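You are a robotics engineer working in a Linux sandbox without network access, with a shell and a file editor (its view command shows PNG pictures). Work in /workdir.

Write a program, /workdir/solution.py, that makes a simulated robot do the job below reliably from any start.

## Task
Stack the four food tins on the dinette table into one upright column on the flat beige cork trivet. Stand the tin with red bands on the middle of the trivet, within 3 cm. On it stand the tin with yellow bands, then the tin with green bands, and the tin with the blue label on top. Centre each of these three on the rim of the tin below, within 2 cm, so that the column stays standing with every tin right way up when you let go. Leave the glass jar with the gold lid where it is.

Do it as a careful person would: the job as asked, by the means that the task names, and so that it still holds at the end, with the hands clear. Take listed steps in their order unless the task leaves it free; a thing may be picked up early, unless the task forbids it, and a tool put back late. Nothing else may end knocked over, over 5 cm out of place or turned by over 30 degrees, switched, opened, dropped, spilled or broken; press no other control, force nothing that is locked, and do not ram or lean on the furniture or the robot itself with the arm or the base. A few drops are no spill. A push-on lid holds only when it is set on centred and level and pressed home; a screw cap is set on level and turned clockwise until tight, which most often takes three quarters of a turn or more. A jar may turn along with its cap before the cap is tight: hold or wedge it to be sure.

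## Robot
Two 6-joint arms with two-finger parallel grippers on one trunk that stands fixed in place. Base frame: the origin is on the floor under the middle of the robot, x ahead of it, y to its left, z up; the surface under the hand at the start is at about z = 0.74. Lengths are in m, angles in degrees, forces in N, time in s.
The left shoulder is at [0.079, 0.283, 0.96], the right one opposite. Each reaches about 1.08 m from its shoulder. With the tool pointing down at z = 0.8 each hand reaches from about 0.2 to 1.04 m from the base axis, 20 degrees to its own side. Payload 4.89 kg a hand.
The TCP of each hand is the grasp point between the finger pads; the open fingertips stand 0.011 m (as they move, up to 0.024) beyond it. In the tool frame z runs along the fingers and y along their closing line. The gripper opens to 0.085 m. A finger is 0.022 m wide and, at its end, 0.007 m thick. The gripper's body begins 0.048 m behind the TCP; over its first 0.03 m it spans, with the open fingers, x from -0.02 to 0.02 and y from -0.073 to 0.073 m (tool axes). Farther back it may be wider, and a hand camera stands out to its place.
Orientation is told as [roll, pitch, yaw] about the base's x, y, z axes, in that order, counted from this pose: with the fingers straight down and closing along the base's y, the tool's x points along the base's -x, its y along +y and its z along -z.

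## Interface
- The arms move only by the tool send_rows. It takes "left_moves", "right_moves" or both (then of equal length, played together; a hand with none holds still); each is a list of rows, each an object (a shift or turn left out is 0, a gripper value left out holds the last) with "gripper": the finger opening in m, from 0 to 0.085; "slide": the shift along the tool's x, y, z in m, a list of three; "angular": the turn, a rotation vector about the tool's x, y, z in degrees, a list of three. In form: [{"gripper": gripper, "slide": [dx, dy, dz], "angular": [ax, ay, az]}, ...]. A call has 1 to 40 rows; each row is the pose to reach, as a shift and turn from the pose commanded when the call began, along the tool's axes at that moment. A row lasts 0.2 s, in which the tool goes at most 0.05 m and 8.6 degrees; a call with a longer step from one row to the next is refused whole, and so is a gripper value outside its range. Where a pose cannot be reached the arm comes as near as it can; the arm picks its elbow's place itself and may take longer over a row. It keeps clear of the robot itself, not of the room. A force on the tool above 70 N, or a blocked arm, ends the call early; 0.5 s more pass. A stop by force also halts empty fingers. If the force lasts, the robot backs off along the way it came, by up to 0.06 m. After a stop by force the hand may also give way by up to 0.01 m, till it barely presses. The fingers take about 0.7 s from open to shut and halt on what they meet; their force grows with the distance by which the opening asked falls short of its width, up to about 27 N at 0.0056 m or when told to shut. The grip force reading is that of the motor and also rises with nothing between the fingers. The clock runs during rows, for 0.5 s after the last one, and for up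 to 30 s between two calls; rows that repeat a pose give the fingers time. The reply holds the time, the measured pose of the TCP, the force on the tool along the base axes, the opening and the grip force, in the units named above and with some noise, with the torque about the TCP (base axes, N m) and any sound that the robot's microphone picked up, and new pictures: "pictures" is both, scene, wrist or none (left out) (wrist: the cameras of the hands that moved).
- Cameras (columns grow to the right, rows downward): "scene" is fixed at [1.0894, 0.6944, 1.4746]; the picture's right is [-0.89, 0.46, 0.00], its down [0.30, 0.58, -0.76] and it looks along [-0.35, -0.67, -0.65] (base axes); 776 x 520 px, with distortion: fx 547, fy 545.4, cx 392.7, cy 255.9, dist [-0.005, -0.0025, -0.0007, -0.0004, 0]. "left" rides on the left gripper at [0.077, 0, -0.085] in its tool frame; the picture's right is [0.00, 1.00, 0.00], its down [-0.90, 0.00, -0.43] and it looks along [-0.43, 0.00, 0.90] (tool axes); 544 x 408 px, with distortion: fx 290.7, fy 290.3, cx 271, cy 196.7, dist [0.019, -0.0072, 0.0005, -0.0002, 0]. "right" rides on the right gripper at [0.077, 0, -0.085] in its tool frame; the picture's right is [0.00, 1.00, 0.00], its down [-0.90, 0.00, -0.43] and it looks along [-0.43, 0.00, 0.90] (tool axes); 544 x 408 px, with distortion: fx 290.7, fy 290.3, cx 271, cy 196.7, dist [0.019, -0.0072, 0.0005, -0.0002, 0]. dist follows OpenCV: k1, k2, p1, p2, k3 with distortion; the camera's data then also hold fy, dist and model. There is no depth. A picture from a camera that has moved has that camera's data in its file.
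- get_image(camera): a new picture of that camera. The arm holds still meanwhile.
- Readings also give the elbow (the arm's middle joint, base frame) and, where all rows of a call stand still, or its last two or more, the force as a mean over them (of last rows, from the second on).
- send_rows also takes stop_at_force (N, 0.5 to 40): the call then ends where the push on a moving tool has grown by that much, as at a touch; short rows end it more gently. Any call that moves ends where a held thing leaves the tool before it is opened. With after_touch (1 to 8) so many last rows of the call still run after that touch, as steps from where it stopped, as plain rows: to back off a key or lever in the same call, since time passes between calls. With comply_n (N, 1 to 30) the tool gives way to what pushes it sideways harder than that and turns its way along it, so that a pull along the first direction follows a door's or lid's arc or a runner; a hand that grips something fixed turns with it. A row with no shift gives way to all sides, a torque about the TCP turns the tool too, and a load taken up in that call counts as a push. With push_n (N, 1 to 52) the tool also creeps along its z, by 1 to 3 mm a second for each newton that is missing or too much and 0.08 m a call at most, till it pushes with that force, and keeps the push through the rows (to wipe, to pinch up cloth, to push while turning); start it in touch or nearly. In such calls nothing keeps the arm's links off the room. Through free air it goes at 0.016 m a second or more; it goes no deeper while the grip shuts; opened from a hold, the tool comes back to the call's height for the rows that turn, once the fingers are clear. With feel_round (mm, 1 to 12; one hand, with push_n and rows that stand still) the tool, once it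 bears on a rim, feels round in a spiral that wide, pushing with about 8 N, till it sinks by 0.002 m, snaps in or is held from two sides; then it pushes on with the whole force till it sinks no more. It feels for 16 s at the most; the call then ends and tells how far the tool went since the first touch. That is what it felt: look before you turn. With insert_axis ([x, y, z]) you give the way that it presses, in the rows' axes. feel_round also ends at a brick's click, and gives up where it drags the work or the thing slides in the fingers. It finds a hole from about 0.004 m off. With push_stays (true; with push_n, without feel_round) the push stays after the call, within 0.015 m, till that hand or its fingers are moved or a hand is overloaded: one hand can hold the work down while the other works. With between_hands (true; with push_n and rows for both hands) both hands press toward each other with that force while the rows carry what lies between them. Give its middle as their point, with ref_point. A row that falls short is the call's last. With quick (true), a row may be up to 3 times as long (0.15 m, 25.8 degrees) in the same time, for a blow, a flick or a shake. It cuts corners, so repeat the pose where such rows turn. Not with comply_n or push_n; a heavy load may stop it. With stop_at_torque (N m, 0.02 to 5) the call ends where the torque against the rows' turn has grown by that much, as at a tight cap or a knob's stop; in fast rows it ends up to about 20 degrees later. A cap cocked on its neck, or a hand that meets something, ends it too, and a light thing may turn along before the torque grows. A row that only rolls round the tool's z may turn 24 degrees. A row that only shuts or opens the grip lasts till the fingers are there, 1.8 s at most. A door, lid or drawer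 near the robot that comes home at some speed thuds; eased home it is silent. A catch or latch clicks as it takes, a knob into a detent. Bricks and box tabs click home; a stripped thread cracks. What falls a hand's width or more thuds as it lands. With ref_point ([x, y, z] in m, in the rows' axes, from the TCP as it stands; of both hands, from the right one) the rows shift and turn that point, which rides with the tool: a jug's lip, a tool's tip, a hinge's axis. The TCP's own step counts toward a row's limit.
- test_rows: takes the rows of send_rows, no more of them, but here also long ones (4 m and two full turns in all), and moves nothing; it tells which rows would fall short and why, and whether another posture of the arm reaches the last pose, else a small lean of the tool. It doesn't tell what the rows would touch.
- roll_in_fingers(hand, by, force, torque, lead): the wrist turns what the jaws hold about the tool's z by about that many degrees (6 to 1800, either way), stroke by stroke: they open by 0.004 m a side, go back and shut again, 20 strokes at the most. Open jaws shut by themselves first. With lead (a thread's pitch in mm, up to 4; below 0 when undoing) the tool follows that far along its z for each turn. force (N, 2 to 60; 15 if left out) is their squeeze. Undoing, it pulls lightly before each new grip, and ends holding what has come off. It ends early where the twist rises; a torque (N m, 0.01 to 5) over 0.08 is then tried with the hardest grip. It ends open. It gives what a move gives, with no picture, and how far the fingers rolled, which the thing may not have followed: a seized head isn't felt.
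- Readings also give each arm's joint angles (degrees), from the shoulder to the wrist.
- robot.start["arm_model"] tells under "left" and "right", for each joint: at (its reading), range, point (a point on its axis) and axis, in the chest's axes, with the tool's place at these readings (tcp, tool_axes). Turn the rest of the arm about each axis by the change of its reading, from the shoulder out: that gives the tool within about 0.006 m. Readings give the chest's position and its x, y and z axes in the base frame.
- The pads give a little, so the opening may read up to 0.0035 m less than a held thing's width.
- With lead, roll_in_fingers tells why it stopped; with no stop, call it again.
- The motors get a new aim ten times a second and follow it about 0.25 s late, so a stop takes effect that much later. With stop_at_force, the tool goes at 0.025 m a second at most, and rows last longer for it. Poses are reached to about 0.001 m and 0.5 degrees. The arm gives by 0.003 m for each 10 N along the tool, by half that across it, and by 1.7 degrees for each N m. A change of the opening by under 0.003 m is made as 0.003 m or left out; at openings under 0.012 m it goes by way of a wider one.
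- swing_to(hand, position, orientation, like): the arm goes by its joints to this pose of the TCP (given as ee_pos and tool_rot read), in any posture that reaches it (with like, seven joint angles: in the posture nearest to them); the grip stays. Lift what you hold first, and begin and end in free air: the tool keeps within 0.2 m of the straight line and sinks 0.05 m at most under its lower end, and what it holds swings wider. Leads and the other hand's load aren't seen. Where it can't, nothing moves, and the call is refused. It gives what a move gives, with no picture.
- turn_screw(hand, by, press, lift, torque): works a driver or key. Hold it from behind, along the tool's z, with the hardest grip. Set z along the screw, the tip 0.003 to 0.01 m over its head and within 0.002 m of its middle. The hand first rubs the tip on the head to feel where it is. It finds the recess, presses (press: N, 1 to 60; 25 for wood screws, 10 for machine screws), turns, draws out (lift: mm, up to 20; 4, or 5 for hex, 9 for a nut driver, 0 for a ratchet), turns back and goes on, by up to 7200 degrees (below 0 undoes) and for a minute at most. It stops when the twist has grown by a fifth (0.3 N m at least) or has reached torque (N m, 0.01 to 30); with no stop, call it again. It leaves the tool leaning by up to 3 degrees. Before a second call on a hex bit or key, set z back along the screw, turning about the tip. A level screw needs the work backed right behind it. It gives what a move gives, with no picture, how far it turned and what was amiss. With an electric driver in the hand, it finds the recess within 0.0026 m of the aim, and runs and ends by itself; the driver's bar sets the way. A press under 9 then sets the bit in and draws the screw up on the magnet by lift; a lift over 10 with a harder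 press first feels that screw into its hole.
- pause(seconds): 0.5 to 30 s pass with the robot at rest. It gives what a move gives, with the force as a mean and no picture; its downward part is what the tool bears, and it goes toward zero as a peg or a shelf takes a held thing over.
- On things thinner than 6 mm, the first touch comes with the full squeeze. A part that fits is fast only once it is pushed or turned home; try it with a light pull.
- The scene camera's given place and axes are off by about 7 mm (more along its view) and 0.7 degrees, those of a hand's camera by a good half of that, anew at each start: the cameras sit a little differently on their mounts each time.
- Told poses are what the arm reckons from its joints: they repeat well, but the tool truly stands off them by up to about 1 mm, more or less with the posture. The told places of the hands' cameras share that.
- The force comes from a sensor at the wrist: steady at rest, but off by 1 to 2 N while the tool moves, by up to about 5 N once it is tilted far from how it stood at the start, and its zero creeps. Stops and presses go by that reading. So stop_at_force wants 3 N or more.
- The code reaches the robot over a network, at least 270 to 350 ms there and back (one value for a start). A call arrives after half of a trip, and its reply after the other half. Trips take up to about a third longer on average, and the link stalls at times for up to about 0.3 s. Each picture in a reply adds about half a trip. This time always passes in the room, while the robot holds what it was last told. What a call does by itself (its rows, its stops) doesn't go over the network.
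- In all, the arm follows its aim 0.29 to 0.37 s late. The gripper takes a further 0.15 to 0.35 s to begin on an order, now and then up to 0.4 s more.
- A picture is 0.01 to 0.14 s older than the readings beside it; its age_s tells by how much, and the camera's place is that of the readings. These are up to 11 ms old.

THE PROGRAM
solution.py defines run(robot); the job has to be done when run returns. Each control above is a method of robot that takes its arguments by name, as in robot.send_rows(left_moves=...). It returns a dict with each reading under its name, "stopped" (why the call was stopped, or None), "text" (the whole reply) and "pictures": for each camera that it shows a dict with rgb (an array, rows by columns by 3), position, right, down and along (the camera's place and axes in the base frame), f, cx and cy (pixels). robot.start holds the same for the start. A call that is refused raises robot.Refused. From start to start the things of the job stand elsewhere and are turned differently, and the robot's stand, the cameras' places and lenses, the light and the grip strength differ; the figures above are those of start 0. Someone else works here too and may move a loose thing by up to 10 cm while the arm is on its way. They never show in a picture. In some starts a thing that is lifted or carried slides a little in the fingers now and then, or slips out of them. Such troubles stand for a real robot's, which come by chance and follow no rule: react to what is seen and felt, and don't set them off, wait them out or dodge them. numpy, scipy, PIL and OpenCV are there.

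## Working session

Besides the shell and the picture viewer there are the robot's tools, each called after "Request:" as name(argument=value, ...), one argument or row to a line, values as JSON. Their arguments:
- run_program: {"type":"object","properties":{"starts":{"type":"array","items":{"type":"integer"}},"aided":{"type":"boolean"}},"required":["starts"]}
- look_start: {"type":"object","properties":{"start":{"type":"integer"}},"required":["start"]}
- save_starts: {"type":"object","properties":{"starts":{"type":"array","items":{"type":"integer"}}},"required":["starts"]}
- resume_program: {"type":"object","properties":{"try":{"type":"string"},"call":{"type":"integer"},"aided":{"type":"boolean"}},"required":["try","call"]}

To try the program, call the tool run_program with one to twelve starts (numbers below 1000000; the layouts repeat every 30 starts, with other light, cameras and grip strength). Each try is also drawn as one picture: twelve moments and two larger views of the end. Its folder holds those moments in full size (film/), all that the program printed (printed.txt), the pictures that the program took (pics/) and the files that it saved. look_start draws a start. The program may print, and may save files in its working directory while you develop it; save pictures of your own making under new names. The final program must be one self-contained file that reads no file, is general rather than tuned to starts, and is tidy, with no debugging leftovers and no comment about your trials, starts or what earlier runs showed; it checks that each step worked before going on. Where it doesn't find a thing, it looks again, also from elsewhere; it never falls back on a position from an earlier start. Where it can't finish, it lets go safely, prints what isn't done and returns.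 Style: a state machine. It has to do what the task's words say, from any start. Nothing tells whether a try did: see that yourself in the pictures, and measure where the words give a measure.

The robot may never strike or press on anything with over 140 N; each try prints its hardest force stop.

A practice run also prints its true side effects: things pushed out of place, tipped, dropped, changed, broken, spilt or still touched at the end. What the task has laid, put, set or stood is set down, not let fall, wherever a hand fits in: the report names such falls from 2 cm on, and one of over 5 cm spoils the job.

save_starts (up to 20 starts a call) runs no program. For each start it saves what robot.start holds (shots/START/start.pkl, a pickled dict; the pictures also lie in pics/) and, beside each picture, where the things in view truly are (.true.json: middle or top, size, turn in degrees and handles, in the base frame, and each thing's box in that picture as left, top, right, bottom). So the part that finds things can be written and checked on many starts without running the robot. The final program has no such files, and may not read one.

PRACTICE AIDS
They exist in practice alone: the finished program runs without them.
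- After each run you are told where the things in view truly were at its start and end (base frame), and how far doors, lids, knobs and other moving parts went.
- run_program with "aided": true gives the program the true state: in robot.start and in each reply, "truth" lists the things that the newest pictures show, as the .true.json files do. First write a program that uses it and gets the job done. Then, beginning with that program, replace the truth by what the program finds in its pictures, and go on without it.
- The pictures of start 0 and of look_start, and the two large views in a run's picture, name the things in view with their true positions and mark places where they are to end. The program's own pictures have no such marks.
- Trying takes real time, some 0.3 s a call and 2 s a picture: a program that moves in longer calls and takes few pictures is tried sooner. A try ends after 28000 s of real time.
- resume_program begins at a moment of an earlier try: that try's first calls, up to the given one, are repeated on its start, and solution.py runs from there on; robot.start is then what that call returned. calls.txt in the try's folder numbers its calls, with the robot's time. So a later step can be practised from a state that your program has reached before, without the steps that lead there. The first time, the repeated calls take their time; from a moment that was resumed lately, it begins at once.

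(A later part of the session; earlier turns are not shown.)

```bash
cd /workdir/dev; cat job.py
```

```text
# ---------------------------------------------------------------- the job

EMPTY_STRIDE, LOADED_STRIDE = 0.04, 0.035
MOST_MOVES = 80
# Where a hand waits (the first) and where else it looks from: x, y to its own side, z, lean.
LOOKOUTS = [(0.45, 0.45, 1.24, 0.55), (0.75, 0.38, 1.20, 0.1), (0.45, 0.12, 1.24, 0.2), (0.55, 0.45, 1.05, 0.6)]
LEVEL_AXES = level(np.arange(8) * np.pi / 4)


def stands_on(tin, below):
    """Whether a tin stands right way up and well centred on the trivet or on another tin."""
    slack = (0.016 if below.name == "trivet" else 0.01) + sum(max(thing.doubt - 0.004, 0) for thing in (tin, below))
    return tin.upright and tin.rests_on(below) and apart(tin.centre, below.centre) < slack


def standing_on(name, below):
    return Thing(name, np.r_[below.centre[:2], below.top + TIN_H / 2])


def clearance(thing, other):
    """The level gap between two things."""
    return min(np.hypot(a[0] - b[0], a[1] - b[1]) - a[4] - b[4] for a in thing.cylinders() for b in other.cylinders())


@dataclass
class Move:
    """One transfer of a tin: to the goal, or onto the named support wherever that then is."""
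    arm: Arm
    pick: np.ndarray
    goal: Thing
    support: str = None


class Job:
    """A state machine: each state is a method that returns the next state, or None at the end."""

    def __init__(self, robot):
        self.robot, self.table = robot, Table()
        self.arms = {side: Arm(robot, side) for side in ("left", "right")}
        self.move = self.load = None
        self.least_fit = 0.0    # the score from which a picture is believed about the held tin
        self.unseated = set()   # tins that were not set down by hand where they now are
        self.moves = self.lookouts = self.approaches = self.alignments = 0
        self.trouble = ""

    def run(self):
        state = self.begin
        while state:
            try:
                state = state()
            except self.robot.Refused as refusal:
                state = None if state == self.give_up else self.failed(f"the robot refused a move ({refusal})")

    # -- states

    def begin(self):
        """Find all things, in pictures from where the hands start and from where they wait."""
        views = self.views(self.robot.start["pictures"])
        for arm in self.arms.values():
            self.park(arm)
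        self.table.observe(views + self.views(self.pictures()))
        return self.choose

    def survey(self):
        """Check all things against new pictures."""
        self.table.observe(self.views(self.pictures()))
        return self.choose

    def search(self):
        """Something is missing or seems out of reach: look again from another place."""
        lookouts = list(itertools.product(LOOKOUTS, self.arms.values()))
        if self.lookouts >= len(lookouts):
            missing = ", ".join(self.table.missing())
            return self.failed(f"could not find: {missing}" if missing else "found no way to go on with the tins")
        lookout, arm = lookouts[self.lookouts]
        self.lookouts += 1
        self.moves += 1
        self.make_room(arm)
        self.go(arm, self.outlook(arm, lookout))
        return self.survey

    def choose(self):
        """Decide from what stands where which tin to move next, and how."""
        if self.table.missing():
            return self.search
        column = self.column()
        if len(column) > len(ORDER):
            return self.finish
        if self.moves >= MOST_MOVES:
            return self.failed("too many moves went wrong")
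        self.move = self.plan(column)
        if not self.move:
            return self.search
        self.lookouts = 0
        there = self.move.arm.is_at(shifted(self.move.pick, BACK_OFF), 0.02, 0.15)
        seen = self.table.fresh[self.move.goal.name] < CLOSE
        return self.grasp if there and (seen or self.approaches > 1) else self.approach

    def approach(self):
        """Bring the open hand before the tin, and look again from there."""
        arm = self.move.arm
        self.moves += 1
        self.approaches += 1
        self.make_room(arm)
        if not self.go(arm, shifted(self.move.pick, BACK_OFF)):
            return self.withdraw
        return self.survey

    def grasp(self):
        """Feel forward, check that the tin is between the fingers, shut them and check the grip."""
        arm, pick, tin = self.move.arm, self.move.pick, self.table.things[self.move.goal.name]
        self.approaches = self.alignments = 0
        self.moves += 1
        reply = arm.follow([shifted(pick, BACK_OFF - 0.015), pick], 0.005, stop_at_force=6, pictures="wrist")
        seen = fit_resting(self.hand_view(arm, reply), tin, 0.005)
        slip = (seen.thing.centre - tin.centre) @ arm.axes
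        print(f"grasp {tin.name} {arm.side} {np.degrees(pick[3:]).round()} {seen.score:.2f} {slip.round(4)} {bool(reply['stopped'])}")  # DEBUG
        between = arm.is_at(pick, 0.004, 0.05) and seen.margin > 0 and np.abs(slip).max() < 0.009
        if not between or not self.table.examine(seen.view, seen.thing, 2):
            arm.follow(shifted(arm.pose, BACK_OFF), 0.02)
            return self.survey
        arm.grip(0.0)
        if not self.gripping():
            arm.grip(OPEN)
            arm.follow(shifted(arm.pose, BACK_OFF), 0.02)
            return self.survey
        self.load = Load.in_hand(seen.thing, arm)
        self.least_fit = min(0.5, 0.7 * seen.score)
        self.unseated.add(tin.name)
        del self.table.things[tin.name]
        return self.lift

    def lift(self):
        """Raise the tin a little; if it slides in the fingers, put it back to grip it anew."""
        arm, gripped = self.move.arm, self.load
        held = self.still_held(arm.follow(shifted(arm.pose, up=LIFT), 0.015, pictures="wrist"))
        return self.carry if held and np.linalg.norm(self.load.seat - gripped.seat) < 0.012 else self.recover

    def carry(self):
        """Bring the tin over its goal, and check there how it sits in the hand and where the goal is."""
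        arm = self.move.arm
        self.alignments += 1
        pose = self.placing()
        if pose is None or self.alignments == 6:
            pose = self.change_goal()
        if pose is None or self.alignments > 10:
            return self.recover
        height = HOVER if self.move.support else LIFT
        path = arm.route(shifted(pose, up=height), self.obstacles(arm), self.load, self.hazard)
        if path is None:
            return self.recover if self.change_goal() is None else self.carry
        reply = arm.follow(path, LOADED_STRIDE, pictures="both")
        if not self.still_held(reply):
            return self.recover
        if self.move.support:
            self.table.observe(self.views(self.pictures(reply)), [thing.name for thing in self.column()])
        pose = self.placing()
        return self.lower if pose is not None and arm.is_at(shifted(pose, up=height), 0.012, 0.08) else self.carry

    def lower(self):
        """Feel the tin down, and check that it has come to rest at its goal."""
        arm, pose, goal = self.move.arm, self.placing(), self.move.goal
        path = [shifted(pose, up=height) for height in (0.018, 0.007, -0.011)]
        reply = arm.follow(path, np.array([0.005, 0.005, 0.0015]), stop_at_force=4, pictures="wrist")
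        if not self.still_held(reply):
            return self.recover
        tin = self.held()
        print(f"lower {tin.name} dz {arm.position[2]-pose[2]:.4f} gap {tin.bottom-goal.bottom:.4f} off {apart(tin.centre, goal.centre):.4f} tilt {np.degrees(np.arccos(min(1,tin.axis @ goal.axis))):.1f} {bool(reply['stopped'])}")  # DEBUG
        down, centred = abs(tin.bottom - goal.bottom) < 0.007, apart(tin.centre, goal.centre) < 0.008
        if down and centred and tin.axis @ goal.axis > 0.99:
            return self.release
        if not self.still_held(arm.follow(shifted(arm.pose, up=0.025), 0.015, pictures="wrist")):
            return self.recover
        return self.carry

    def release(self):
        """Open, back off, and look whether the tin has stayed."""
        arm, tin, goal = self.move.arm, self.held(), self.move.goal
        arm.grip(OPEN)
        self.load = None
        self.unseated.discard(tin.name)
        self.table.things[tin.name] = Thing(tin.name, np.r_[tin.centre[:2], goal.centre[2]], goal.axis, 0.003)
        reply = arm.follow(shifted(arm.pose, BACK_OFF), 0.02, pictures="both")
        self.table.observe(self.views(self.pictures(reply)))
        return self.choose

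    def recover(self):
        """The tin has left the fingers, or cannot be set down as planned: free the hand and look for it."""
        self.table.tumbled[self.move.goal.name] = 0
        for thing in self.table.things.values():
            thing.doubt = max(thing.doubt, 0.007)
        self.let_go(self.move.arm)
        return self.survey

    def withdraw(self):
        """The empty hand has not got through: take it up and out of the way."""
        self.rise(self.move.arm)
        self.park(self.move.arm)
        return self.survey

    def finish(self):
        """Take the hands clear, and look once more."""
        busy = [arm for arm in self.arms.values() if not self.parked(arm)]
        if busy and all([self.park(arm) for arm in busy]):
            return self.survey
        column = self.column()
        offsets = (f"{tin.name} {1000 * apart(tin.centre, below.centre):.0f} mm"
                   for below, tin in zip(column, column[1:]))
        print("Done: the four tins stand in one column on the trivet. Off centre: " + ", ".join(offsets) + ".")
        return None

    def give_up(self):
        """Tell what is not done, set down what is held and take the hands clear."""
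        left = ORDER[max(len(self.column()) - 1, 0):]
        print(f"Not done: {self.trouble}. Not known to be on the column: {', '.join(left)}.")
        for arm in self.arms.values():
            if arm.width < OPEN - 0.004:
                self.let_go(arm)
            self.park(arm)
        return None

    def failed(self, trouble):
        self.trouble = trouble
        return self.give_up

    # -- seeing

    def pictures(self, reply=None):
        """Pictures from all cameras: those in the reply, and new ones from the others."""
        pictures = dict(reply["pictures"] or {}) if reply else {}
        for camera in ("scene", *self.arms):
            if camera not in pictures:
                pictures[camera] = self.robot.get_image(camera=camera)["pictures"][camera]
        return pictures

    def view(self, camera, picture):
        clutter = [solid for arm in self.arms.values() for solid in arm.solids(camera)]
        if camera == "scene":
            axes = np.array([picture["right"], picture["down"], picture["along"]]).T
            return View(picture, picture["position"], axes, SCENE_CAMERA_ERROR, clutter)
        arm = self.arms[camera]
        place, axes = arm.camera
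        return View(picture, arm.position + arm.axes @ place, arm.axes @ axes, HAND_CAMERA_ERROR, clutter)

    def views(self, pictures):
        views = [self.view(camera, picture) for camera, picture in pictures.items()]
        for view in views if self.load else []:
            view.clutter.append(self.held().hull())
        return views

    def hand_view(self, arm, reply):
        return self.view(arm.side, (reply["pictures"] or self.robot.get_image(camera=arm.side)["pictures"])[arm.side])

    def held(self):
        return Thing(self.move.goal.name, *self.load.at(self.move.arm.pose))

    def gripping(self):
        return 0.064 < self.move.arm.width < 0.08

    def still_held(self, reply):
        """Whether the tin is still in the fingers and it can be seen how; notes how it now sits in them."""
        arm = self.move.arm
        if not self.gripping() or "left the tool" in (reply["stopped"] or ""):
            print("lost", arm.width, reply["stopped"])  # DEBUG
            return False
        seen = sight_held(self.hand_view(arm, reply), self.held(), arm.position, arm.axes)
        load = Load.in_hand(seen.thing, arm)
        print(f"   held {seen.score:.2f} {((load.centre-self.load.centre)*1e3).round(1)} {np.degrees(np.cross(self.load.axis, load.axis)[1]):.1f} w {arm.width} t {reply['t']}")  # DEBUG
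        changed = np.linalg.norm(load.centre - self.load.centre) > 0.005 or load.axis @ self.load.axis < 0.998
        if changed and seen.score > self.least_fit:
            self.load = load
        return seen.score > self.least_fit

    # -- planning

    def column(self):
        """The trivet and the tins that already stand on it as they should."""
        things = self.table.things
        column = [things["trivet"]] if "trivet" in things else []
        for name in ORDER:
            if not column or name not in things or name in self.unseated or not stands_on(things[name], column[-1]):
                break
            column.append(things[name])
        return column

    def obstacles(self, arm, without=()):
        names = self.table.things.keys() - {thing.name for thing in without}
        cylinders = [cylinder for name in names for cylinder in self.table.things[name].cylinders()]
        for other in self.arms.values():
            if other is not arm:
                x, y, z = shifted(self.outlook(other, LOOKOUTS[0]), 0.12)[:3]
                cylinders.append((x, y, z - 0.13, z + 0.2, 0.12))
        if len(self.table.missing()) > bool(self.load):
            cylinders.append((*WORK_MIDDLE[:2], 0, TABLE_Z + TIN_H + TRIVET_H, 0.8))
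        return cylinders

    def hazard(self, middles, feet):
        """Carry a tin low, over the table, and neither over nor close along other things."""
        height = feet - TABLE_Z
        cost = 6 * height + 40 * np.maximum(self.table.beyond(middles), 0)
        for thing in self.table.things.values():
            if thing.name != "trivet":
                cost = cost + 20 * height * np.clip(1 - apart(middles, thing.centre) / 0.2, 0, 1)
        return cost

    def free_places(self, tin, axes, count):
        """Clear places on the table for a tin, with these axes, each with its cost; spread out and nearest first."""
        spots = grid(WORK_MIDDLE, 0.48, 0.02)
        spots = np.vstack([spots[self.table.beyond(spots) < 0], tin.centre])
        others, distance = self.table.others(tin.name), apart(spots, tin.centre)
        cost = 20 * np.maximum(self.table.beyond(spots) + 0.03, 0)
        for other in others:
            room = np.min([np.hypot(spots[:, 0] - x, spots[:, 1] - y) - r for x, y, _, _, r in other.cylinders()], 0)
            cost += 2 * ramp(room - TIN_R, 0.08, 0.012)
        places = []
        while len(places) < count * len(axes) and cost.min() < BLOCKED:
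            best = np.argmin(cost + 2 * distance)
            places += [(cost[best], Thing(tin.name, np.r_[spots[best, :2], TABLE_Z + half_height(axis)], axis))
                       for axis in axes]
            cost[apart(spots, spots[best]) < 0.07] = np.inf
        return [(cost, place) for cost, place in places if all(clearance(place, other) > 0.01 for other in others)]

    def first_move(self, tin, goal, stops, direct, without=()):
        """The first move on a tin's easiest way to the goal, by way of these stops if need be; or None."""
        tolls, places = zip((BLOCKED, tin), (0, goal), *stops)
        arms, centres = list(self.arms.values()), np.array([place.centre for place in places])
        holds = [[arm.holds(place, self.obstacles(arm, [tin, *without])) for place in places] for arm in arms]
        cost = np.array([[cost for cost, _ in row] for row in holds])
        legs = cost[:, :, None] + cost[:, None] + 0.5 * np.minimum(np.abs(SLANTS - 0.35), 0.7)  # arm, from, to, grip
        legs += (2 + 2 * apart(centres[:, None], centres) + tolls)[..., None]
        legs[:, ~np.array([direct] + [place.upright for place in places[1:]]), 1] = BLOCKED
        legs[[self.parked(arm) for arm in arms], 0] += 0.2
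        onward = np.where(np.arange(len(places)) == 1, 0, BLOCKED)
        for _ in range(3):
            onward = np.minimum(onward, (legs.min((0, 3)) + onward).min(1))
        total = legs[:, 0] + onward[:, None]
        arm, place, grip = np.unravel_index(total.argmin(), total.shape)
        return Move(arms[arm], holds[arm][0][1][grip], places[place]) if total.min() < BLOCKED else None

    def bring(self, tin, column, without=(), away_from=None):
        """The next move for a tin: onto the column if it is due and in reach, else to a better place on the table."""
        storey = ORDER.index(tin.name)
        goal = Thing(tin.name, np.r_[column[-1].centre[:2], column[0].top + (storey + 0.5) * TIN_H])
        due = storey == len(column) - 1 and tin.upright and not away_from
        move = self.first_move(tin, goal, [], True, without) if due else None
        if move:
            move.support = column[-1].name
            return move
        stops = [(cost + (5 * ramp(apart(place.centre, away_from.centre), 0.3, 0.1) if away_from else 0), place)
                 for cost, place in self.free_places(tin, [UP, *LEVEL_AXES], 18)
                 if place.axis @ tin.axis < 0.9 or apart(place.centre, tin.centre) > 0.05]
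        return self.first_move(tin, goal, stops, False, without)

    def plan(self, column):
        """The next move: clear the top of the column, stand up what has fallen, or build on."""
        loose = [self.table.things[name] for name in ORDER[len(column) - 1:]]
        goal = standing_on(loose[0].name, column[-1])
        in_the_way = [tin for tin in loose
                      if (tin is not loose[0] and tin.top > goal.bottom and clearance(tin, goal) < 0.005)
                      or any(tin.bottom > other.top - 0.01 and clearance(tin, other) < 0 for other in loose)]
        wanted = sorted(in_the_way, key=lambda tin: -tin.top) or [tin for tin in loose if not tin.upright] or loose[:1]
        for tin in wanted:
            move = self.bring(tin, column)
            if move:
                return move
        tin = wanted[0]
        groups = [[other] for other in loose if other is not tin]
        groups += [column[:rest:-1] for rest in reversed(range(len(column) - 1)) if not tin.upright]
        moves = (self.bring(tin, column, group) and self.bring(group[0], column, away_from=tin) for group in groups)
        return next(filter(None, moves), None)

    def placing(self):
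        """The pose in which the held tin is at its goal, or None."""
        move = self.move
        if move.support:
            if move.support not in self.table.things or not self.column() or self.column()[-1].name != move.support:
                return None
            move.goal = standing_on(move.goal.name, self.table.things[move.support])
        (cost,), (pose,) = move.arm.holds(move.goal, self.obstacles(move.arm), [self.load])
        return pose if cost < BLOCKED else None

    def change_goal(self):
        """Make a free place on the table the held tin's goal; returns the pose for it, or None."""
        self.move.support = None
        for axes in ([UP], LEVEL_AXES):
            for _, self.move.goal in self.free_places(self.held(), axes, 8):
                pose = self.placing()
                if pose is not None:
                    return pose
        return None

    # -- moving

    def go(self, arm, pose):
        """Take the empty hand to a pose; tells whether it got there."""
        if not arm.is_at(pose, 0.002, 0.01):
            path = arm.route(pose, self.obstacles(arm))
            if path is not None:
                arm.follow(path, EMPTY_STRIDE)
        return arm.is_at(pose, 0.01, 0.05)

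    @staticmethod
    def outlook(arm, lookout):
        position = np.array(lookout[:3]) * [1, np.sign(arm.base[1]), 1]
        return arm.unwound(np.r_[position, heading_of(WORK_MIDDLE - position), lookout[3], 0])

    def parked(self, arm):
        return arm.is_at(self.outlook(arm, LOOKOUTS[0]), 0.03, 0.2)

    def park(self, arm):
        return self.parked(arm) or self.go(arm, self.outlook(arm, LOOKOUTS[0]))

    def make_room(self, arm):
        for other in self.arms.values():
            if other is not arm:
                self.park(other)

    def rise(self, arm):
        """Take the hand straight up, as far as the arm reaches."""
        poses = np.array([shifted(arm.pose, up=height) for height in np.linspace(0, 0.08, 9)])
        arm.follow(poses[np.flatnonzero(np.r_[True, arm.body(poses[1:])[2] < BLOCKED])[-1]], 0.02)

    def let_go(self, arm):
        """Free the hand; what is still between the fingers is first lowered onto a clear part of the table."""
        arm.note(self.robot.pause(seconds=0.7))
        if 0.045 < arm.width < OPEN - 0.004:
            if self.load and any(clearance(self.held(), other) < 0 for other in self.table.others("trivet")):
                self.carry_clear(arm)
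            arm.follow(shifted(arm.pose, up=min(TABLE_Z + 0.03 - arm.position[2], 0)), 0.003, stop_at_force=4)
            arm.grip(OPEN)
            arm.follow(shifted(arm.pose, BACK_OFF), 0.02)
        else:
            self.rise(arm)
            arm.grip(OPEN)
        self.load = None

    def carry_clear(self, arm):
        """Take the held tin over a free place, with room for it to hang lower than it seems to."""
        pose = self.change_goal()
        if pose is not None:
            load = Load(self.load.centre - 0.025 * UP @ arm.axes, self.load.axis)
            path = arm.route(shifted(pose, up=2 * LIFT), self.obstacles(arm), load, self.hazard)
            if path is not None:
                arm.follow(path, LOADED_STRIDE)


def run(robot):
    Job(robot).run()
```

```bash
cd /workdir/dev; cat head.py motion.py
```

```text
"""Stack four food tins on the cork trivet: red, yellow, green and blue, from the bottom up.

Job is a state machine. Its main round is

    choose -> approach -> survey -> choose -> grasp -> lift -> carry -> lower -> release -> choose

and each state checks its own result by picture, grip width or touch. A tin that slips leads to
recover, a thing that is not found to search, a hand that does not get through to withdraw. The
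run ends in finish, or in give_up, which lets go and tells what is not done.

Table finds the things by fitting their shapes and colours to the pictures. Arm plans grips and
paths that keep clear of them.
"""
import itertools
from dataclasses import dataclass, field

import cv2
import numpy as np
from scipy.spatial import ConvexHull
from scipy.spatial.transform import Rotation

TABLE_Z = 0.74
TIN_R, TIN_H = 0.037, 0.11
TRIVET_H, JAR_H = 0.012, 0.10
TRIVET_CORNERS = np.array([[-0.070, -0.025], [0.018, -0.042], [0.072, -0.015], [0.066, 0.033], [-0.052, 0.038]])
ORDER = ("red", "yellow", "green", "blue")
NAMES = (*ORDER, "jar", "trivet")
OPEN = 0.085
CLOSE = 0.008  # the doubt about a thing's place after a look from near by
UP = np.array([0.0, 0.0, 1.0])
WORK_MIDDLE = np.array([0.75, 0.0, TABLE_Z])  # of the area that is searched


def unit(v):
    return v / (np.linalg.norm(v, axis=-1, keepdims=True) + 1e-12)


SPHERE = unit(np.array([way for way in itertools.product((-1.0, 0.0, 1.0), repeat=3) if any(way)]))


def level(angle):
    """Level unit vectors at these headings."""
    return np.stack([np.cos(angle), np.sin(angle), np.zeros_like(angle)], -1)


def tilted(tilts, step):
    """Unit vectors at these angles from the vertical, every step degrees round it."""
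    ring = level(np.radians(np.arange(0.0, 360, step)))
    return np.vstack([np.sin(tilt) * ring + np.cos(tilt) * UP for tilt in np.radians(tilts)])


def heading_of(v):
    return np.arctan2(v[..., 1], v[..., 0])


def wrapped(angle):
    return (angle + np.pi) % (2 * np.pi) - np.pi


def apart(a, b):
    """Level distance between points."""
    return np.hypot(a[..., 0] - b[..., 0], a[..., 1] - b[..., 1])


def half_height(axis):
    """Height of a tin's middle over its lowest point."""
    rise = np.minimum(np.abs(axis[..., 2]), 1)
    return TIN_H / 2 * rise + 0.96 * TIN_R * np.sqrt(1 - rise ** 2)


@dataclass
class Thing:
    """A thing's middle, its axis (a tin's points to its lid) and how far off the middle may be."""
    name: str
    centre: np.ndarray
    axis: np.ndarray = field(default_factory=UP.copy)
    doubt: float = 0.0

    @property
    def upright(self):
        return self.axis[2] > 0.995

    @property
    def on_end(self):
        return abs(self.axis[2]) > 0.995

    @property
    def propped(self):
        """Whether it neither stands nor lies flat, as a tin with one side on the trivet's edge."""
        return abs(self.axis[2]) > 0.05 and not self.on_end

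    @property
    def pivots(self):
        """The axes about which it could be turned and still rest as it does."""
        across = unit(np.cross(UP, self.axis))
        return np.array([] if self.on_end else [across, np.cross(across, self.axis)] if self.propped else [UP])

    @property
    def top(self):
        return self.centre[2] + {"trivet": TRIVET_H / 2, "jar": JAR_H / 2}.get(self.name, half_height(self.axis))

    @property
    def bottom(self):
        return 2 * self.centre[2] - self.top

    def settled(self):
        """A tin that nearly stands or nearly lies flat, made to do so exactly."""
        axis = unit(self.axis * (UP if self.on_end else 1 - UP))
        return Thing(self.name, np.r_[self.centre[:2], self.bottom + half_height(axis)], axis, self.doubt)

    def rests_on(self, other):
        return abs(self.bottom - other.top) < 0.005 and apart(self.centre, other.centre) < TIN_R

    def overlaps(self, other):
        shared = min(self.top, other.top) - max(self.bottom, other.bottom)
        return shared > 0.02 and apart(self.centre, other.centre) < TIN_R

    def hull(self):
        """Points on the two rims of a tin or the jar."""
        across = unit(np.cross(self.axis, UP + [0.3, 0, 0]))
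        rim = TIN_R * level(np.arange(12) * np.pi / 6)[:, :2] @ [across, np.cross(self.axis, across)]
        half = (JAR_H if self.name == "jar" else TIN_H) / 2 * self.axis
        return np.vstack([self.centre + rim + half, self.centre + rim - half])

    def cylinders(self):
        """Upright cylinders (x, y, bottom, top, radius) that hold the thing."""
        radius, shifts = (TIN_R, [0]) if self.on_end else (0.046 if self.name == "trivet" else 0.04, [-0.033, 0, 0.033])
        return [(*(self.centre + shift * self.axis)[:2], self.bottom, self.top, radius + self.doubt / 2)
                for shift in shifts]


# ---------------------------------------------------------------- arms
# A pose is [x, y, z, heading, lean, bank]. The fingers point straight down at lean 0 and ever
# more along the heading as the lean grows; bank then tips the hand sideways about the heading.

BLOCKED = 100.0
TOOL_DOWN = np.diag([-1.0, 1.0, -1.0])
HAND_BALLS = np.array(
    [[0, side * y, z, r] for side in (-1, 1) for y, z, r in
     [(0.045, 0.001, 0.013), (0.050, -0.022, 0.016), (0.054, -0.045, 0.021), (0.050, -0.070, 0.025)]]
    + [[0, 0, -0.085, 0.037], [0, 0, -0.13, 0.043], [0, 0, -0.185, 0.045], [0, 0, -0.25, 0.055],
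       [0.085, 0, -0.095, 0.026], [-0.048, 0, -0.095, 0.034]])
# The angles between the fingers and a tin's axis at which it can be held.
SLANTS = np.radians([0, 10, 20, 30, 38, 44, 50, 56, 90, -90, -124, -135])
MOST_BANK = np.radians(19)
BACK_OFF = 0.08
LIFT = 0.035
HOVER = 0.05  # from this high a tin clears what is below it even if it has slid down to the fingertips


def axes_of(poses):
    """The tool's axes, as columns."""
    ahead, left = level(poses[..., 3]), level(poses[..., 3] + np.pi / 2)
    lean, bank = poses[..., 4, None], poses[..., 5, None]
    y, up = np.cos(bank) * left + np.sin(bank) * UP, np.cos(bank) * UP - np.sin(bank) * left
    return np.stack([-np.cos(lean) * ahead - np.sin(lean) * up, y, np.sin(lean) * ahead - np.cos(lean) * up], -1)


def shifted(poses, back=0.0, up=0.0):
    out = np.array(poses, float)
    out[..., :3] += up * UP - back * axes_of(out)[..., 2]
    return out


def ramp(value, easy, limit):
    """A cost: 0 on the easy side, rising to 1 at the limit, and over BLOCKED beyond it."""
    part = np.maximum((value - easy) / (limit - easy), 0)
    return np.where(part > 1, BLOCKED * part, part ** 2)


def gap(side, over):
    """Distance from a cylinder, given how far out of its wall and of its ends a point is."""
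    return np.hypot(np.maximum(side, 0), np.maximum(over, 0)) + np.minimum(np.maximum(side, over), 0)


@dataclass
class Load:
    """A held tin's middle and axis, in the tool's axes."""
    centre: np.ndarray
    axis: np.ndarray

    @classmethod
    def seated(cls, slant):
        """A tin as deep between the fingers as it goes with its rim clear of the palm."""
        cos, sin = np.cos(slant), np.sin(slant)
        depth = TIN_H / 2 if abs(cos) < 0.1 else min(0.032, (0.04 - TIN_R * abs(sin)) / abs(cos))
        axis = -np.array([sin, 0, cos])
        return cls(np.sign(cos) * (depth - TIN_H / 2) * axis, axis)

    @classmethod
    def in_hand(cls, tin, arm):
        """A tin as seen, but midway between the fingers, where the grip holds it."""
        return cls((tin.centre - arm.position) @ arm.axes * [1, 0, 1], unit(tin.axis @ arm.axes * [1, 0, 1]))

    @property
    def seat(self):
        """Where the fingers are on the tin: along its axis and across it."""
        return np.array([self.centre @ self.axis, np.cross(self.centre, self.axis)[1]])

    def at(self, poses):
        axes = axes_of(poses)
        return poses[..., :3] + axes @ self.centre, axes @ self.axis


GRIPS = [Load.seated(slant) for slant in SLANTS]


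class Arm:
    def __init__(self, robot, side):
        self.robot, self.side = robot, side
        model = robot.start["arm_model"][side]
        joints, across = np.array(model["point"]), np.array(model["axis"][1])
        self.base = joints[0] + robot.start["chest position"]
        self.upper = np.linalg.norm(np.cross(joints[3] - joints[1], across))
        self.fore = np.linalg.norm(np.cross(joints[4] - joints[3], across))
        self.offset = (joints[5] - joints[0]) @ across
        self.wrist = abs((joints[6] - joints[5]) @ model["axis"][5])
        self.tool = (model["tcp"] - joints[5]) @ model["tool_axes"][2]
        self.camera = camera_mount(robot.start["pictures"][side])
        self.note(robot.start)

    def note(self, reply):
        turn = Rotation.from_euler("xyz", reply[self.side + "_tool_rot"], degrees=True)
        self.position, self.axes = np.array(reply[self.side + "_ee_pos"]), turn.as_matrix() @ TOOL_DOWN
        self.width = reply[self.side + "_grip_width"]
        lean, bank = np.arctan2(-self.axes[2, 0], -self.axes[2, 2]), np.arcsin(self.axes[2, 1])
        self.pose = self.unwound(np.r_[self.position, heading_of(self.axes[:, 1]) - np.pi / 2, lean, bank])

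    def is_at(self, pose, distance, angle):
        return np.linalg.norm(pose[:3] - self.position) < distance and np.abs(pose[3:] - self.pose[3:]).max() < angle

    def solids(self, camera):
        """The arm as this camera may see it; its own camera sees only the fingers."""
        centres, radii, _ = self.body(self.pose)
        return list(centres[:, None] + radii[:, None, None] * SPHERE)[:8 if camera == self.side else None]

    # -- kinematics

    def wrist_at(self, poses):
        """The wrist's hub, the heading of the arm's plane, the link to the hub and the last joint's angle."""
        axes = axes_of(poses)
        hub = poses[..., :3] - self.tool * axes[..., 2]
        plane = heading_of(hub - self.base) - np.arcsin(self.offset / np.maximum(apart(hub, self.base), 0.15))
        link = np.cross(axes[..., 2], level(plane + np.pi / 2))
        return hub, plane, link, np.arctan2(-(axes[..., 1] * link).sum(-1), -(axes[..., 0] * link).sum(-1))

    def unwound(self, poses):
        """The same poses, with headings that run on without a jump within the last joint's range."""
        _, plane, _, roll = self.wrist_at(poses)
        poses[..., 3] = plane + roll + wrapped(poses[..., 3] - plane - roll)
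        return poses

    def body(self, poses):
        """Balls (centres, radii) that hold the arm at these poses, and the cost of its posture."""
        hub, plane, link, roll = self.wrist_at(poses)
        out, across = level(plane), level(plane + np.pi / 2)
        knuckle = hub - self.wrist * unit(link)
        tip = knuckle - self.offset * across
        ahead, rise = ((tip - self.base) * out).sum(-1), tip[..., 2] - self.base[2]
        span = np.hypot(ahead, rise)
        slope = np.arctan2(rise, ahead) + np.arccos(np.clip(
            (span ** 2 + self.upper ** 2 - self.fore ** 2) / (2 * span * self.upper), -1, 1))
        elbow = self.base + self.upper * (np.cos(slope)[..., None] * out + np.sin(slope)[..., None] * UP)
        links = [(elbow + self.offset * across, 0.07), (elbow, 0.07), (tip, 0.06), (knuckle, 0.055),
                 ((tip + knuckle) / 2, 0.045), ((hub + knuckle) / 2, 0.045)]
        links += [(elbow + k * (tip - elbow), 0.048) for k in (0.2, 0.4, 0.6, 0.8)]
        hand = poses[..., None, :3] + HAND_BALLS[:, :3] @ np.swapaxes(axes_of(poses), -1, -2)
        centres = np.concatenate([hand, np.stack([centre for centre, _ in links], -2)], -2)
        cost = (ramp(self.upper + self.fore - span, 0.04, 0.0006) + ramp(ahead, 0.28, 0.18)
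                + ramp(np.abs(roll), 2.3, 2.95) + ramp(np.linalg.norm(link, axis=-1), 0.6, 0.35)
                + ramp(hub[..., 0], 0.3, 0.2) + ramp(np.abs(poses[..., 4]), 0.9, 1.25))
        return centres, np.r_[HAND_BALLS[:, 3], [radius for _, radius in links]], cost

    def strain(self, poses, cylinders, load=None):
        """The cost of each pose, from its posture and from how near it comes to things."""
        centres, radii, cost = self.body(poses)
        height = centres[..., 2]
        room = (height - radii).min(-1) - TABLE_Z + 0.008
        for x, y, low, high, radius in cylinders:
            side = np.hypot(centres[..., 0] - x, centres[..., 1] - y) - radius
            room = np.minimum(room, (gap(side, np.maximum(height - high, low - height)) - radii).min(-1))
        cost = cost + 3 * ramp(room, 0.045, 0.005)
        if load is not None:
            middle, axis = load.at(poses)
            half, wide = half_height(axis), TIN_R + 0.03 * np.hypot(axis[..., 0], axis[..., 1])
            room = 1.2 * (middle[..., 2] - half - TABLE_Z)
            for x, y, low, high, radius in cylinders:
                over = np.maximum(middle[..., 2] - high - 0.4 * HOVER, low - middle[..., 2]) - half
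                room = np.minimum(room, gap(apart(middle, np.array([x, y])) - radius - wide, 1.2 * over))
            cost = cost + 3 * ramp(room, 0.04, 0.005)
        return cost

    # -- planning

    def holds(self, tin, cylinders, loads=GRIPS):
        """For each way to hold the tin, the cost of the easiest pose that does so, and that pose."""
        slants = np.array([np.arctan2(-load.axis[0], -load.axis[2]) for load in loads])
        at_hand = apart(tin.centre, self.position) < 0.13 and self.position[2] < tin.top + 0.15
        liked = self.pose[3] if at_hand else heading_of(tin.centre - self.base)
        line = unit(np.cross(tin.axis, level(liked) if abs(tin.axis[2]) > 0.7 else UP))
        lines = Rotation.from_rotvec(np.outer(np.radians(np.arange(0, 360, 9)), tin.axis)).apply(line)
        lines = lines[np.abs(lines[:, 2]) < np.sin(MOST_BANK)]  # along which the fingers could close
        heading = heading_of(lines) - np.pi / 2
        tilt = np.arctan2(level(heading) @ tin.axis, np.cross(level(heading), lines) @ tin.axis)
        poses = np.tile(np.c_[np.zeros((len(lines), 3)), heading, tilt, np.arcsin(lines[:, 2])], (len(loads), 1, 1))
        poses[..., 4] = wrapped(slants[:, None] - tilt)
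        poses[..., :3] = tin.centre - np.einsum("lhij,lj->lhi", axes_of(poses), [load.centre for load in loads])
        poses = self.unwound(poses)
        near = np.stack([poses, shifted(poses, BACK_OFF / 2), shifted(poses, BACK_OFF), shifted(poses, up=HOVER)])
        cost = self.strain(near, cylinders).max(0) + 0.1 * (poses[..., 3] - liked) ** 2
        if at_hand:
            cost += 0.3 * np.minimum(4 * np.abs(poses[..., 3:] - self.pose[3:]).sum(-1), 1)
        return cost.min(1), poses[np.arange(len(loads)), cost.argmin(1)]

    def route(self, goal, cylinders, load=None, hazard=None):
        """A smooth, clear path from here to the goal, or None. hazard(middles, feet) is a load's cost per metre."""
        random = np.random.default_rng(0)
        blend = np.stack([np.interp(np.linspace(0, 4, 41), np.arange(5), row) for row in np.eye(5)], 1)
        for _ in range(3):
            blend[1:-1] = (blend[:-2] + blend[1:-1] + blend[2:]) / 3
        pool = np.repeat(np.linspace(self.pose, goal, 5)[None], 240, 0)
        pool[120:, 1:4, 2] = max(self.pose[2], goal[2]) + random.uniform(0, 0.3, (120, 1))
        pool[1:, 1:4, :2] += random.normal(0, 0.1, (239, 1, 2))
        for spread in (0.06, 0.04, 0.03, 0.02, 0.015, 0.01, 0.005, 0):
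            paths = blend @ pool
            change = np.diff(paths, axis=1)
            steps = np.linalg.norm(change[..., :3], axis=-1)
            effort = steps + 0.05 * np.abs(change[..., 3:]).sum(-1)
            strain = self.strain(paths, cylinders, load)
            total = (effort * (1 + 2 * (strain[:, 1:] + strain[:, :-1]))).sum(1) + 10 * (steps ** 2).sum(1)
            if load is not None:
                middle, axis = load.at(paths[:, 1:])
                total += (hazard(middle, middle[..., 2] - half_height(axis)) * effort).sum(1)
            order = np.argsort(total)[:12]
            pool = np.repeat(pool[order], 12, 0)
            noise = random.normal(0, spread, (len(pool), 3, 6)) * [1, 1, 0.7, 3, 2 * (load is None), 0]
            noise[::12] = 0
            pool[:, 1:4] += noise
        strain = strain[order[0]]
        return paths[order[0]] if strain.max() < max(BLOCKED, 1.1 * strain[0], 1.1 * strain[-1]) else None

    # -- moving

    def send(self, rows, **options):
        reply = self.robot.send_rows(**{self.side + "_moves": rows}, **options)
        self.note(reply)
        return reply

    def grip(self, width, **options):
        return self.send([{"gripper": width}], **options)

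    def follow(self, path, stride, **options):
        """Go along the path by at most stride (one value, or one a leg) a row, easing in and out unless feeling."""
        path = np.vstack([self.pose, path])
        change = np.diff(path, axis=0)
        need = np.maximum(np.linalg.norm(change[:, :3], axis=1) / stride,
                          np.linalg.norm(change[:, 3:], axis=1) / np.minimum(np.multiply(4, stride), 0.12))
        marks = np.r_[0, np.cumsum(need + 1e-9)]
        pace = np.ones(int(np.ceil(marks[-1])))
        if "stop_at_force" not in options:
            pace = np.r_[np.convolve(pace, np.ones(3)), 0]
        stops = np.cumsum(pace) / pace.sum() * marks[-1]
        poses = np.stack([np.interp(stops, marks, column) for column in path.T], 1)
        for part in np.array_split(poses, -(-len(poses) // 40)):
            slides = (part[:, :3] - self.position) @ self.axes
            turns = Rotation.from_matrix(self.axes.T @ axes_of(part)).as_rotvec(degrees=True)
            reply = self.send([{"slide": s.tolist(), "angular": t.tolist()} for s, t in zip(slides, turns)], **options)
            if reply["stopped"]:
                break
        return reply
```

```bash
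cd /workdir/dev; cat plansim.py ps3.py ps4.py dbg.py; ls ../runs/018_start149; ls ../runs/018_start149/film; cat ../runs/018_start149/printed.txt
```

```text
import sys,os,pickle,time
os.environ['OMP_NUM_THREADS']='1'; os.environ['OPENBLAS_NUM_THREADS']='1'
exec(open(os.environ.get('SRC','/workdir/dev/full.py')).read())
from common import start,truth
if os.environ.get('PATCH'): exec(os.environ['PATCH'])
class R0: start=start(0)
J=Job(R0)
KEY={'tomatoes tin':'red','sweetcorn tin':'yellow','pears tin':'green','chowder tin':'blue','cork trivet':'trivet'}
def layout(L):
    th=layout0(L); th["jar"]=Thing("jar",pickle.load(open("/workdir/dev/jars.pkl","rb"))[L],UP.copy(),.007); return th
def layout0(L):
    th={}
    for k,t in truth(L).items():
        n=KEY.get(k,'jar'); th[n]=Thing(n,np.array(t['centre'],float),level(np.radians(np.array(float(t['yaw'])))) if n=='trivet' else UP.copy(),0.005)
    return th
def seg_gap(a,b):
    def pts(t):
        if t.name=='trivet': return t.centre+np.outer(np.linspace(-.033,.033,7),t.axis),.039
        if t.on_end: return t.centre[None],.036
        side=np.cross(UP,t.axis); g=np.array([[u,v] for u in np.linspace(-.055,.055,12) for v in np.linspace(-.036,.036,9)])
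        return t.centre+g@[t.axis,side],0
    (p,r),(q,s)=pts(a),pts(b)
    return apart(p[:,None],q[None]).min()-r-s
def case(i):
    rnd=np.random.default_rng(i); L=i%30; th=layout(L); vis=[t.centre for t in th.values()]
    k=rnd.integers(4); below=th['trivet']
    for n in ORDER[:k]: th[n]=below=standing_on(n,below); below.doubt=.004
    n=ORDER[k]
    while 1:
        p=th[n].centre+rnd.uniform(.1,.9)*(below.centre-th[n].centre)+rnd.normal(0,.06,3)
        ax=level(np.array(rnd.uniform(0,2*np.pi))) if not os.environ.get('FLIP') else -UP
        t=Thing(n,np.r_[p[:2],TABLE_Z+half_height(ax)],ax,.004)
        if all(seg_gap(t,o)>0.002 for o in th.values() if o.name!=n): break
    th[n]=t
    return th,vis,n
def put(arm,pose):
    arm.pose=np.array(pose); arm.position=arm.pose[:3].copy(); arm.axes=axes_of(arm.pose)
def simulate(th,vis,name,routes=False,verbose=False):
    J.table.things=dict(th); J.table.visited=vis; J.load=None
    for a in J.arms.values(): put(a,J.outlook(a,LOOKOUTS[0]))
    log=[]
    for step in range(14):
        col=J.column()
        if name in [c.name for c in col]: return step,log
        m=J.move=J.plan(col)
        if not m: return -1,log
        log.append((m.goal.name,m.arm.side,np.degrees(m.pick[3:]).round().tolist(),m.goal.centre.round(2).tolist(),m.goal.axis.round(1).tolist()))
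        for a in J.arms.values():
            if a is not m.arm: put(a,J.outlook(a,LOOKOUTS[0]))
        if routes and m.arm.route(shifted(m.pick,BACK_OFF),J.obstacles(m.arm)) is None: return -3,log
        t=J.table.things.pop(m.goal.name); put(m.arm,m.pick)
        J.load=Load((t.centre-m.arm.position)@m.arm.axes,t.axis@m.arm.axes)
        put(m.arm,shifted(m.pick,up=LIFT)); pose=J.placing()
        if pose is None: return -4,log
        if routes and m.arm.route(shifted(pose,up=globals().get("HOVER",LIFT) if m.support else LIFT),J.obstacles(m.arm),J.load,J.hazard) is None: return -5,log
        J.load=None; J.table.things[t.name]=Thing(t.name,m.goal.centre,m.goal.axis,.003); put(m.arm,shifted(pose,BACK_OFF))
    return -2,log
def one(i):
    th,vis,n=case(i); t=time.process_time(); r,log=simulate(th,vis,n,routes=bool(os.environ.get('ROUTES')))
    return i,r,log,min(seg_gap(th[n],o) for o in th.values() if o.name!=n),th[n].centre,time.process_time()-t
if __name__=='__main__':
    from multiprocessing import Pool
    from collections import Counter
    ids=list(range(int(sys.argv[1]))) if len(sys.argv)==2 else list(map(int,sys.argv[2:]))
    R=Pool(2).map(one,ids,1)
    print(sorted(Counter(r[1] for r in R).items()),'cpu',np.mean([r[5] for r in R]).round(1),np.max([r[5] for r in R]).round(1))
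    for r in R:
        if r[1]<0 or len(ids)<8: print(r[0],r[1],'gap',round(r[3],3),r[4][:2].round(2),r[2][:3])
import plansim as P
from plansim import *
def case(i):
    rnd=np.random.default_rng(i); L=i%30; th=layout(L); vis=[t.centre for t in th.values()]
    k=rnd.integers(4); below=tr=th['trivet']
    for n in ORDER[:k]: th[n]=below=standing_on(n,below); below.doubt=.004
    n=ORDER[k]
    for _ in range(1000):
        a=np.array(rnd.uniform(0,2*np.pi)); d=level(a); tilt=np.radians(rnd.choice([rnd.uniform(10,20),rnd.uniform(160,170),rnd.uniform(77,84),rnd.uniform(96,103)]))
        r=1/np.hypot(d@tr.axis/.07,d@np.cross(UP,tr.axis)/.04)
        lying=abs(np.cos(tilt))<.5
        ax=np.sin(tilt)*d*np.sign(np.cos(tilt))*(-1 if lying else 1)+np.cos(tilt)*UP
        p=tr.centre+d*(r+(.03 if lying else .025))
        t=Thing(n,np.r_[p[:2],TABLE_Z+half_height(ax)],ax,.004)
        if all(apart(t.centre,o.centre)>(.094 if lying else .085) for o in th.values() if o.name not in(n,'trivet')): break
    th[n]=t
    return th,vis,n
def one(i):
    th,vis,n=case(i); r,log=simulate(th,vis,n,routes=True)
    return i,r,log,th[n].axis.round(2),th[n].centre.round(2)
if __name__=='__main__':
    from multiprocessing import Pool
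    from collections import Counter
    R=Pool(2).map(one,range(90),1)
    print(sorted(Counter(r[1] for r in R).items()))
    for r in R:
        if r[1]<0: print(r[0],r[1],r[3],r[4],r[2][:3])
# whole plain job on all layouts: moves needed, and the least clearance of a tin that hangs 38 mm lower
from plansim import *
def one(L):
    th=layout(L); J.table.things=dict(th); J.table.visited=[t.centre for t in th.values()]; J.load=None
    for a in J.arms.values(): put(a,J.outlook(a,LOOKOUTS[0]))
    worst=[]; low=[]
    for step in range(12):
        col=J.column()
        if len(col)==5: return L,step,np.round(np.array(worst)*1e3).astype(int).tolist(),np.round(np.array(low)*1e3).astype(int).tolist()
        m=J.move=J.plan(col)
        if not m: return L,-1,0,0
        for a in J.arms.values():
            if a is not m.arm: put(a,J.outlook(a,LOOKOUTS[0]))
        t=J.table.things.pop(m.goal.name); put(m.arm,m.pick)
        J.load=Load.in_hand(t,m.arm); put(m.arm,shifted(m.pick,up=LIFT)); pose=J.placing()
        if pose is None: return L,-4,0,0
        path=m.arm.route(shifted(pose,up=globals().get("HOVER",LIFT) if m.support else LIFT),J.obstacles(m.arm),J.load,J.hazard)
        if path is None: return L,-5,0,0
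        mid=J.load.at(path)[0]; w=1
        for o in J.table.things.values():
            for x,y,lo,hi,r in o.cylinders():
                w=min(w,gap(apart(mid,np.array([x,y]))-r-TIN_R,np.maximum(mid[:,2]-.055-.038,TABLE_Z)-hi).min())
        worst.append(w); low.append((mid[:,2].min()-.055-TABLE_Z))
        J.load=None; J.table.things[t.name]=Thing(t.name,m.goal.centre,m.goal.axis,.003); put(m.arm,shifted(pose,BACK_OFF))
if __name__=='__main__':
    from multiprocessing import Pool
    R=Pool(2).map(one,range(30),1)
    print([r[1] for r in R]); w=np.concatenate([r[2] for r in R if r[1]>0]); print('clear',np.percentile(w,[0,5,25,50,75]),'low',np.percentile(np.concatenate([r[3] for r in R if r[1]>0]),[0,5,50]))


import pickle as _pk, copy as _cp, time as _tm, builtins as _b
def print(*a):
    line = " ".join(map(str, a)); open("dbg.txt", "a").write(line + "\n")
    if line.startswith(("Done", "Not done", "lost", "Traceback")): _b.print(line[:200])
_vi = View.__init__
def _init(self, picture, *a, **k):
    _vi(self, picture, *a, **k); self.meta = {q: picture[q] for q in ("f", "fy", "cx", "cy", "dist") if q in picture}
View.__init__ = _init
View.__getstate__ = lambda v: (dict(v.meta, rgb=cv2.imencode(".png", v.rgb.astype(np.uint8))[1]), v.position, v.axes, v.error, v.clutter)
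def _set(v, s): s[0]["rgb"] = cv2.imdecode(s[0]["rgb"], 1); View.__init__(v, *s)
View.__setstate__ = _set
def _show(t): return f"{t.name[:2]}={','.join(map(str, (t.centre*1e3).round().astype(int)))}{'' if t.upright or t.name == 'trivet' else t.axis.round(2)}~{t.doubt*1e3:.0f}"
_n, _calls = [0], [0]
_obs = Table.observe
def _observe(self, views, names=NAMES):
    _n[0] += 1
    plain = lambda th: {n: (t.centre, t.axis, t.doubt) for n, t in th.items()}
    if _n[0] < 60: _pk.dump(dict(views=[v.__getstate__() for v in views], things=plain(self.things), tumbled=dict(self.tumbled), visited=self.visited, names=names), open(f"obs{_n[0]:03d}.pkl", "wb"))
    _obs(self, views, names)
    print(f"  obs{_n[0]}", *[_show(self.things[n]) + f"/{self.fresh.get(n, 0)*1e3:.0f}" if n in self.things else n.upper() + "?" for n in NAMES if n in names], {k: round(float(v), 1) for k, v in self.tumbled.items()} or "")
Table.observe = _observe
def _wrap(name):
    f = getattr(Job, name)
    def g(self):
        t = _tm.process_time(); r = f(self); m = self.move
        extra = f"{m.goal.name} {m.arm.side} {np.degrees(m.pick[3:]).round()} -> {m.support or _show(m.goal)}" if m and name in ("choose",) else ""
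        print(f"[{name} {_tm.process_time()-t:.1f}s] {extra}")
        return r
    setattr(Job, name, g)
for _s in "begin search choose approach lift carry recover withdraw finish".split(): _wrap(_s)
_MODEL = {'left': {'at': [-8.01, 11.29, 0.0, 86.04, 97.38, 89.99, -7.97], 'range': [[-170.0, 170.0], [-95.0, 112.0], [0.0, 0.0], [2.0, 164.0], [-66.0, 273.0], [-170.0, 170.0], [-175.0, 175.0]], 'point': [[0.06, 0.42, 0.0], [0.0792, 0.2833, 0.0], [0.0792, 0.2833, 0.0], [0.1434, 0.4247, 0.4168], [0.5284, 0.4788, 0.3668], [0.5461, 0.3531, 0.3668], [0.6452, 0.367, 0.2669]], 'axis': [[0.0, 0.0, -1.0], [-0.1393, 0.9902, 0.0], [0.0, 0.0, 0.0], [-0.1393, 0.9902, 0.0], [0.1393, -0.9902, 0.0], [0.9902, 0.1393, 0.0009], [-0.0009, 0.0001, 1.0]], 'slides': [False, False, False, False, False, False, False], 'tcp': [0.6453, 0.367, 0.1248], 'tool_axes': [[-1.0, -0.0007, -0.0009], [-0.0007, 1.0, -0.0001], [0.0009, -0.0001, -1.0]]}, 'right': {'at': [20.21, 11.51, 0.0, 85.64, 97.21, 89.84, 20.17], 'range': [[-170.0, 170.0], [-95.0, 112.0], [0.0, 0.0], [2.0, 164.0], [-66.0, 273.0], [-170.0, 170.0], [-175.0, 175.0]], 'point': [[0.06, -0.42, 0.0], [0.0123, -0.2905, 0.0], [0.0123, -0.2905, 0.0], [0.1372, -0.3841, 0.4164], [0.5022, -0.2498, 0.3676], [0.4584, -0.1306, 0.3676], [0.5522, -0.0958, 0.2677]], 'axis': [[0.0, 0.0, 1.0], [-0.3454, 0.9385, 0.0], [0.0, 0.0, 0.0], [-0.3454, 0.9385, 0.0], [0.3454, -0.9385, 0.0], [-0.9385, -0.3454, -0.0009], [-0.0001, 0.0029, -1.0]], 'slides': [False, False, False, False, False, False, False], 'tcp': [0.5522, -0.0954, 0.1257], 'tool_axes': [[-1.0, -0.0006, 0.0001], [-0.0006, 1.0, 0.0029], [-0.0001, 0.0029, -1.0]]}}
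_run = run
def run(robot):
    st = robot.start
    if st["t"] > 1:
        st.setdefault("arm_model", _MODEL)
        st["pictures"] = {c: robot.get_image(camera=c)["pictures"][c] for c in ("scene", "left", "right")}
    _run(robot)
calls.txt
film
film.png
pics
printed.txt
solution.py
00_0s.png
01_234s.png
02_584s.png
03_730s.png
04_890s.png
05_979s.png
06_1055s.png
07_1111s.png
08_1191s.png
09_1218s.png
10_1272s.png
11_1289s.png
Not done: found no way to go on with the tins. Not known to be on the column: yellow, green, blue.
```

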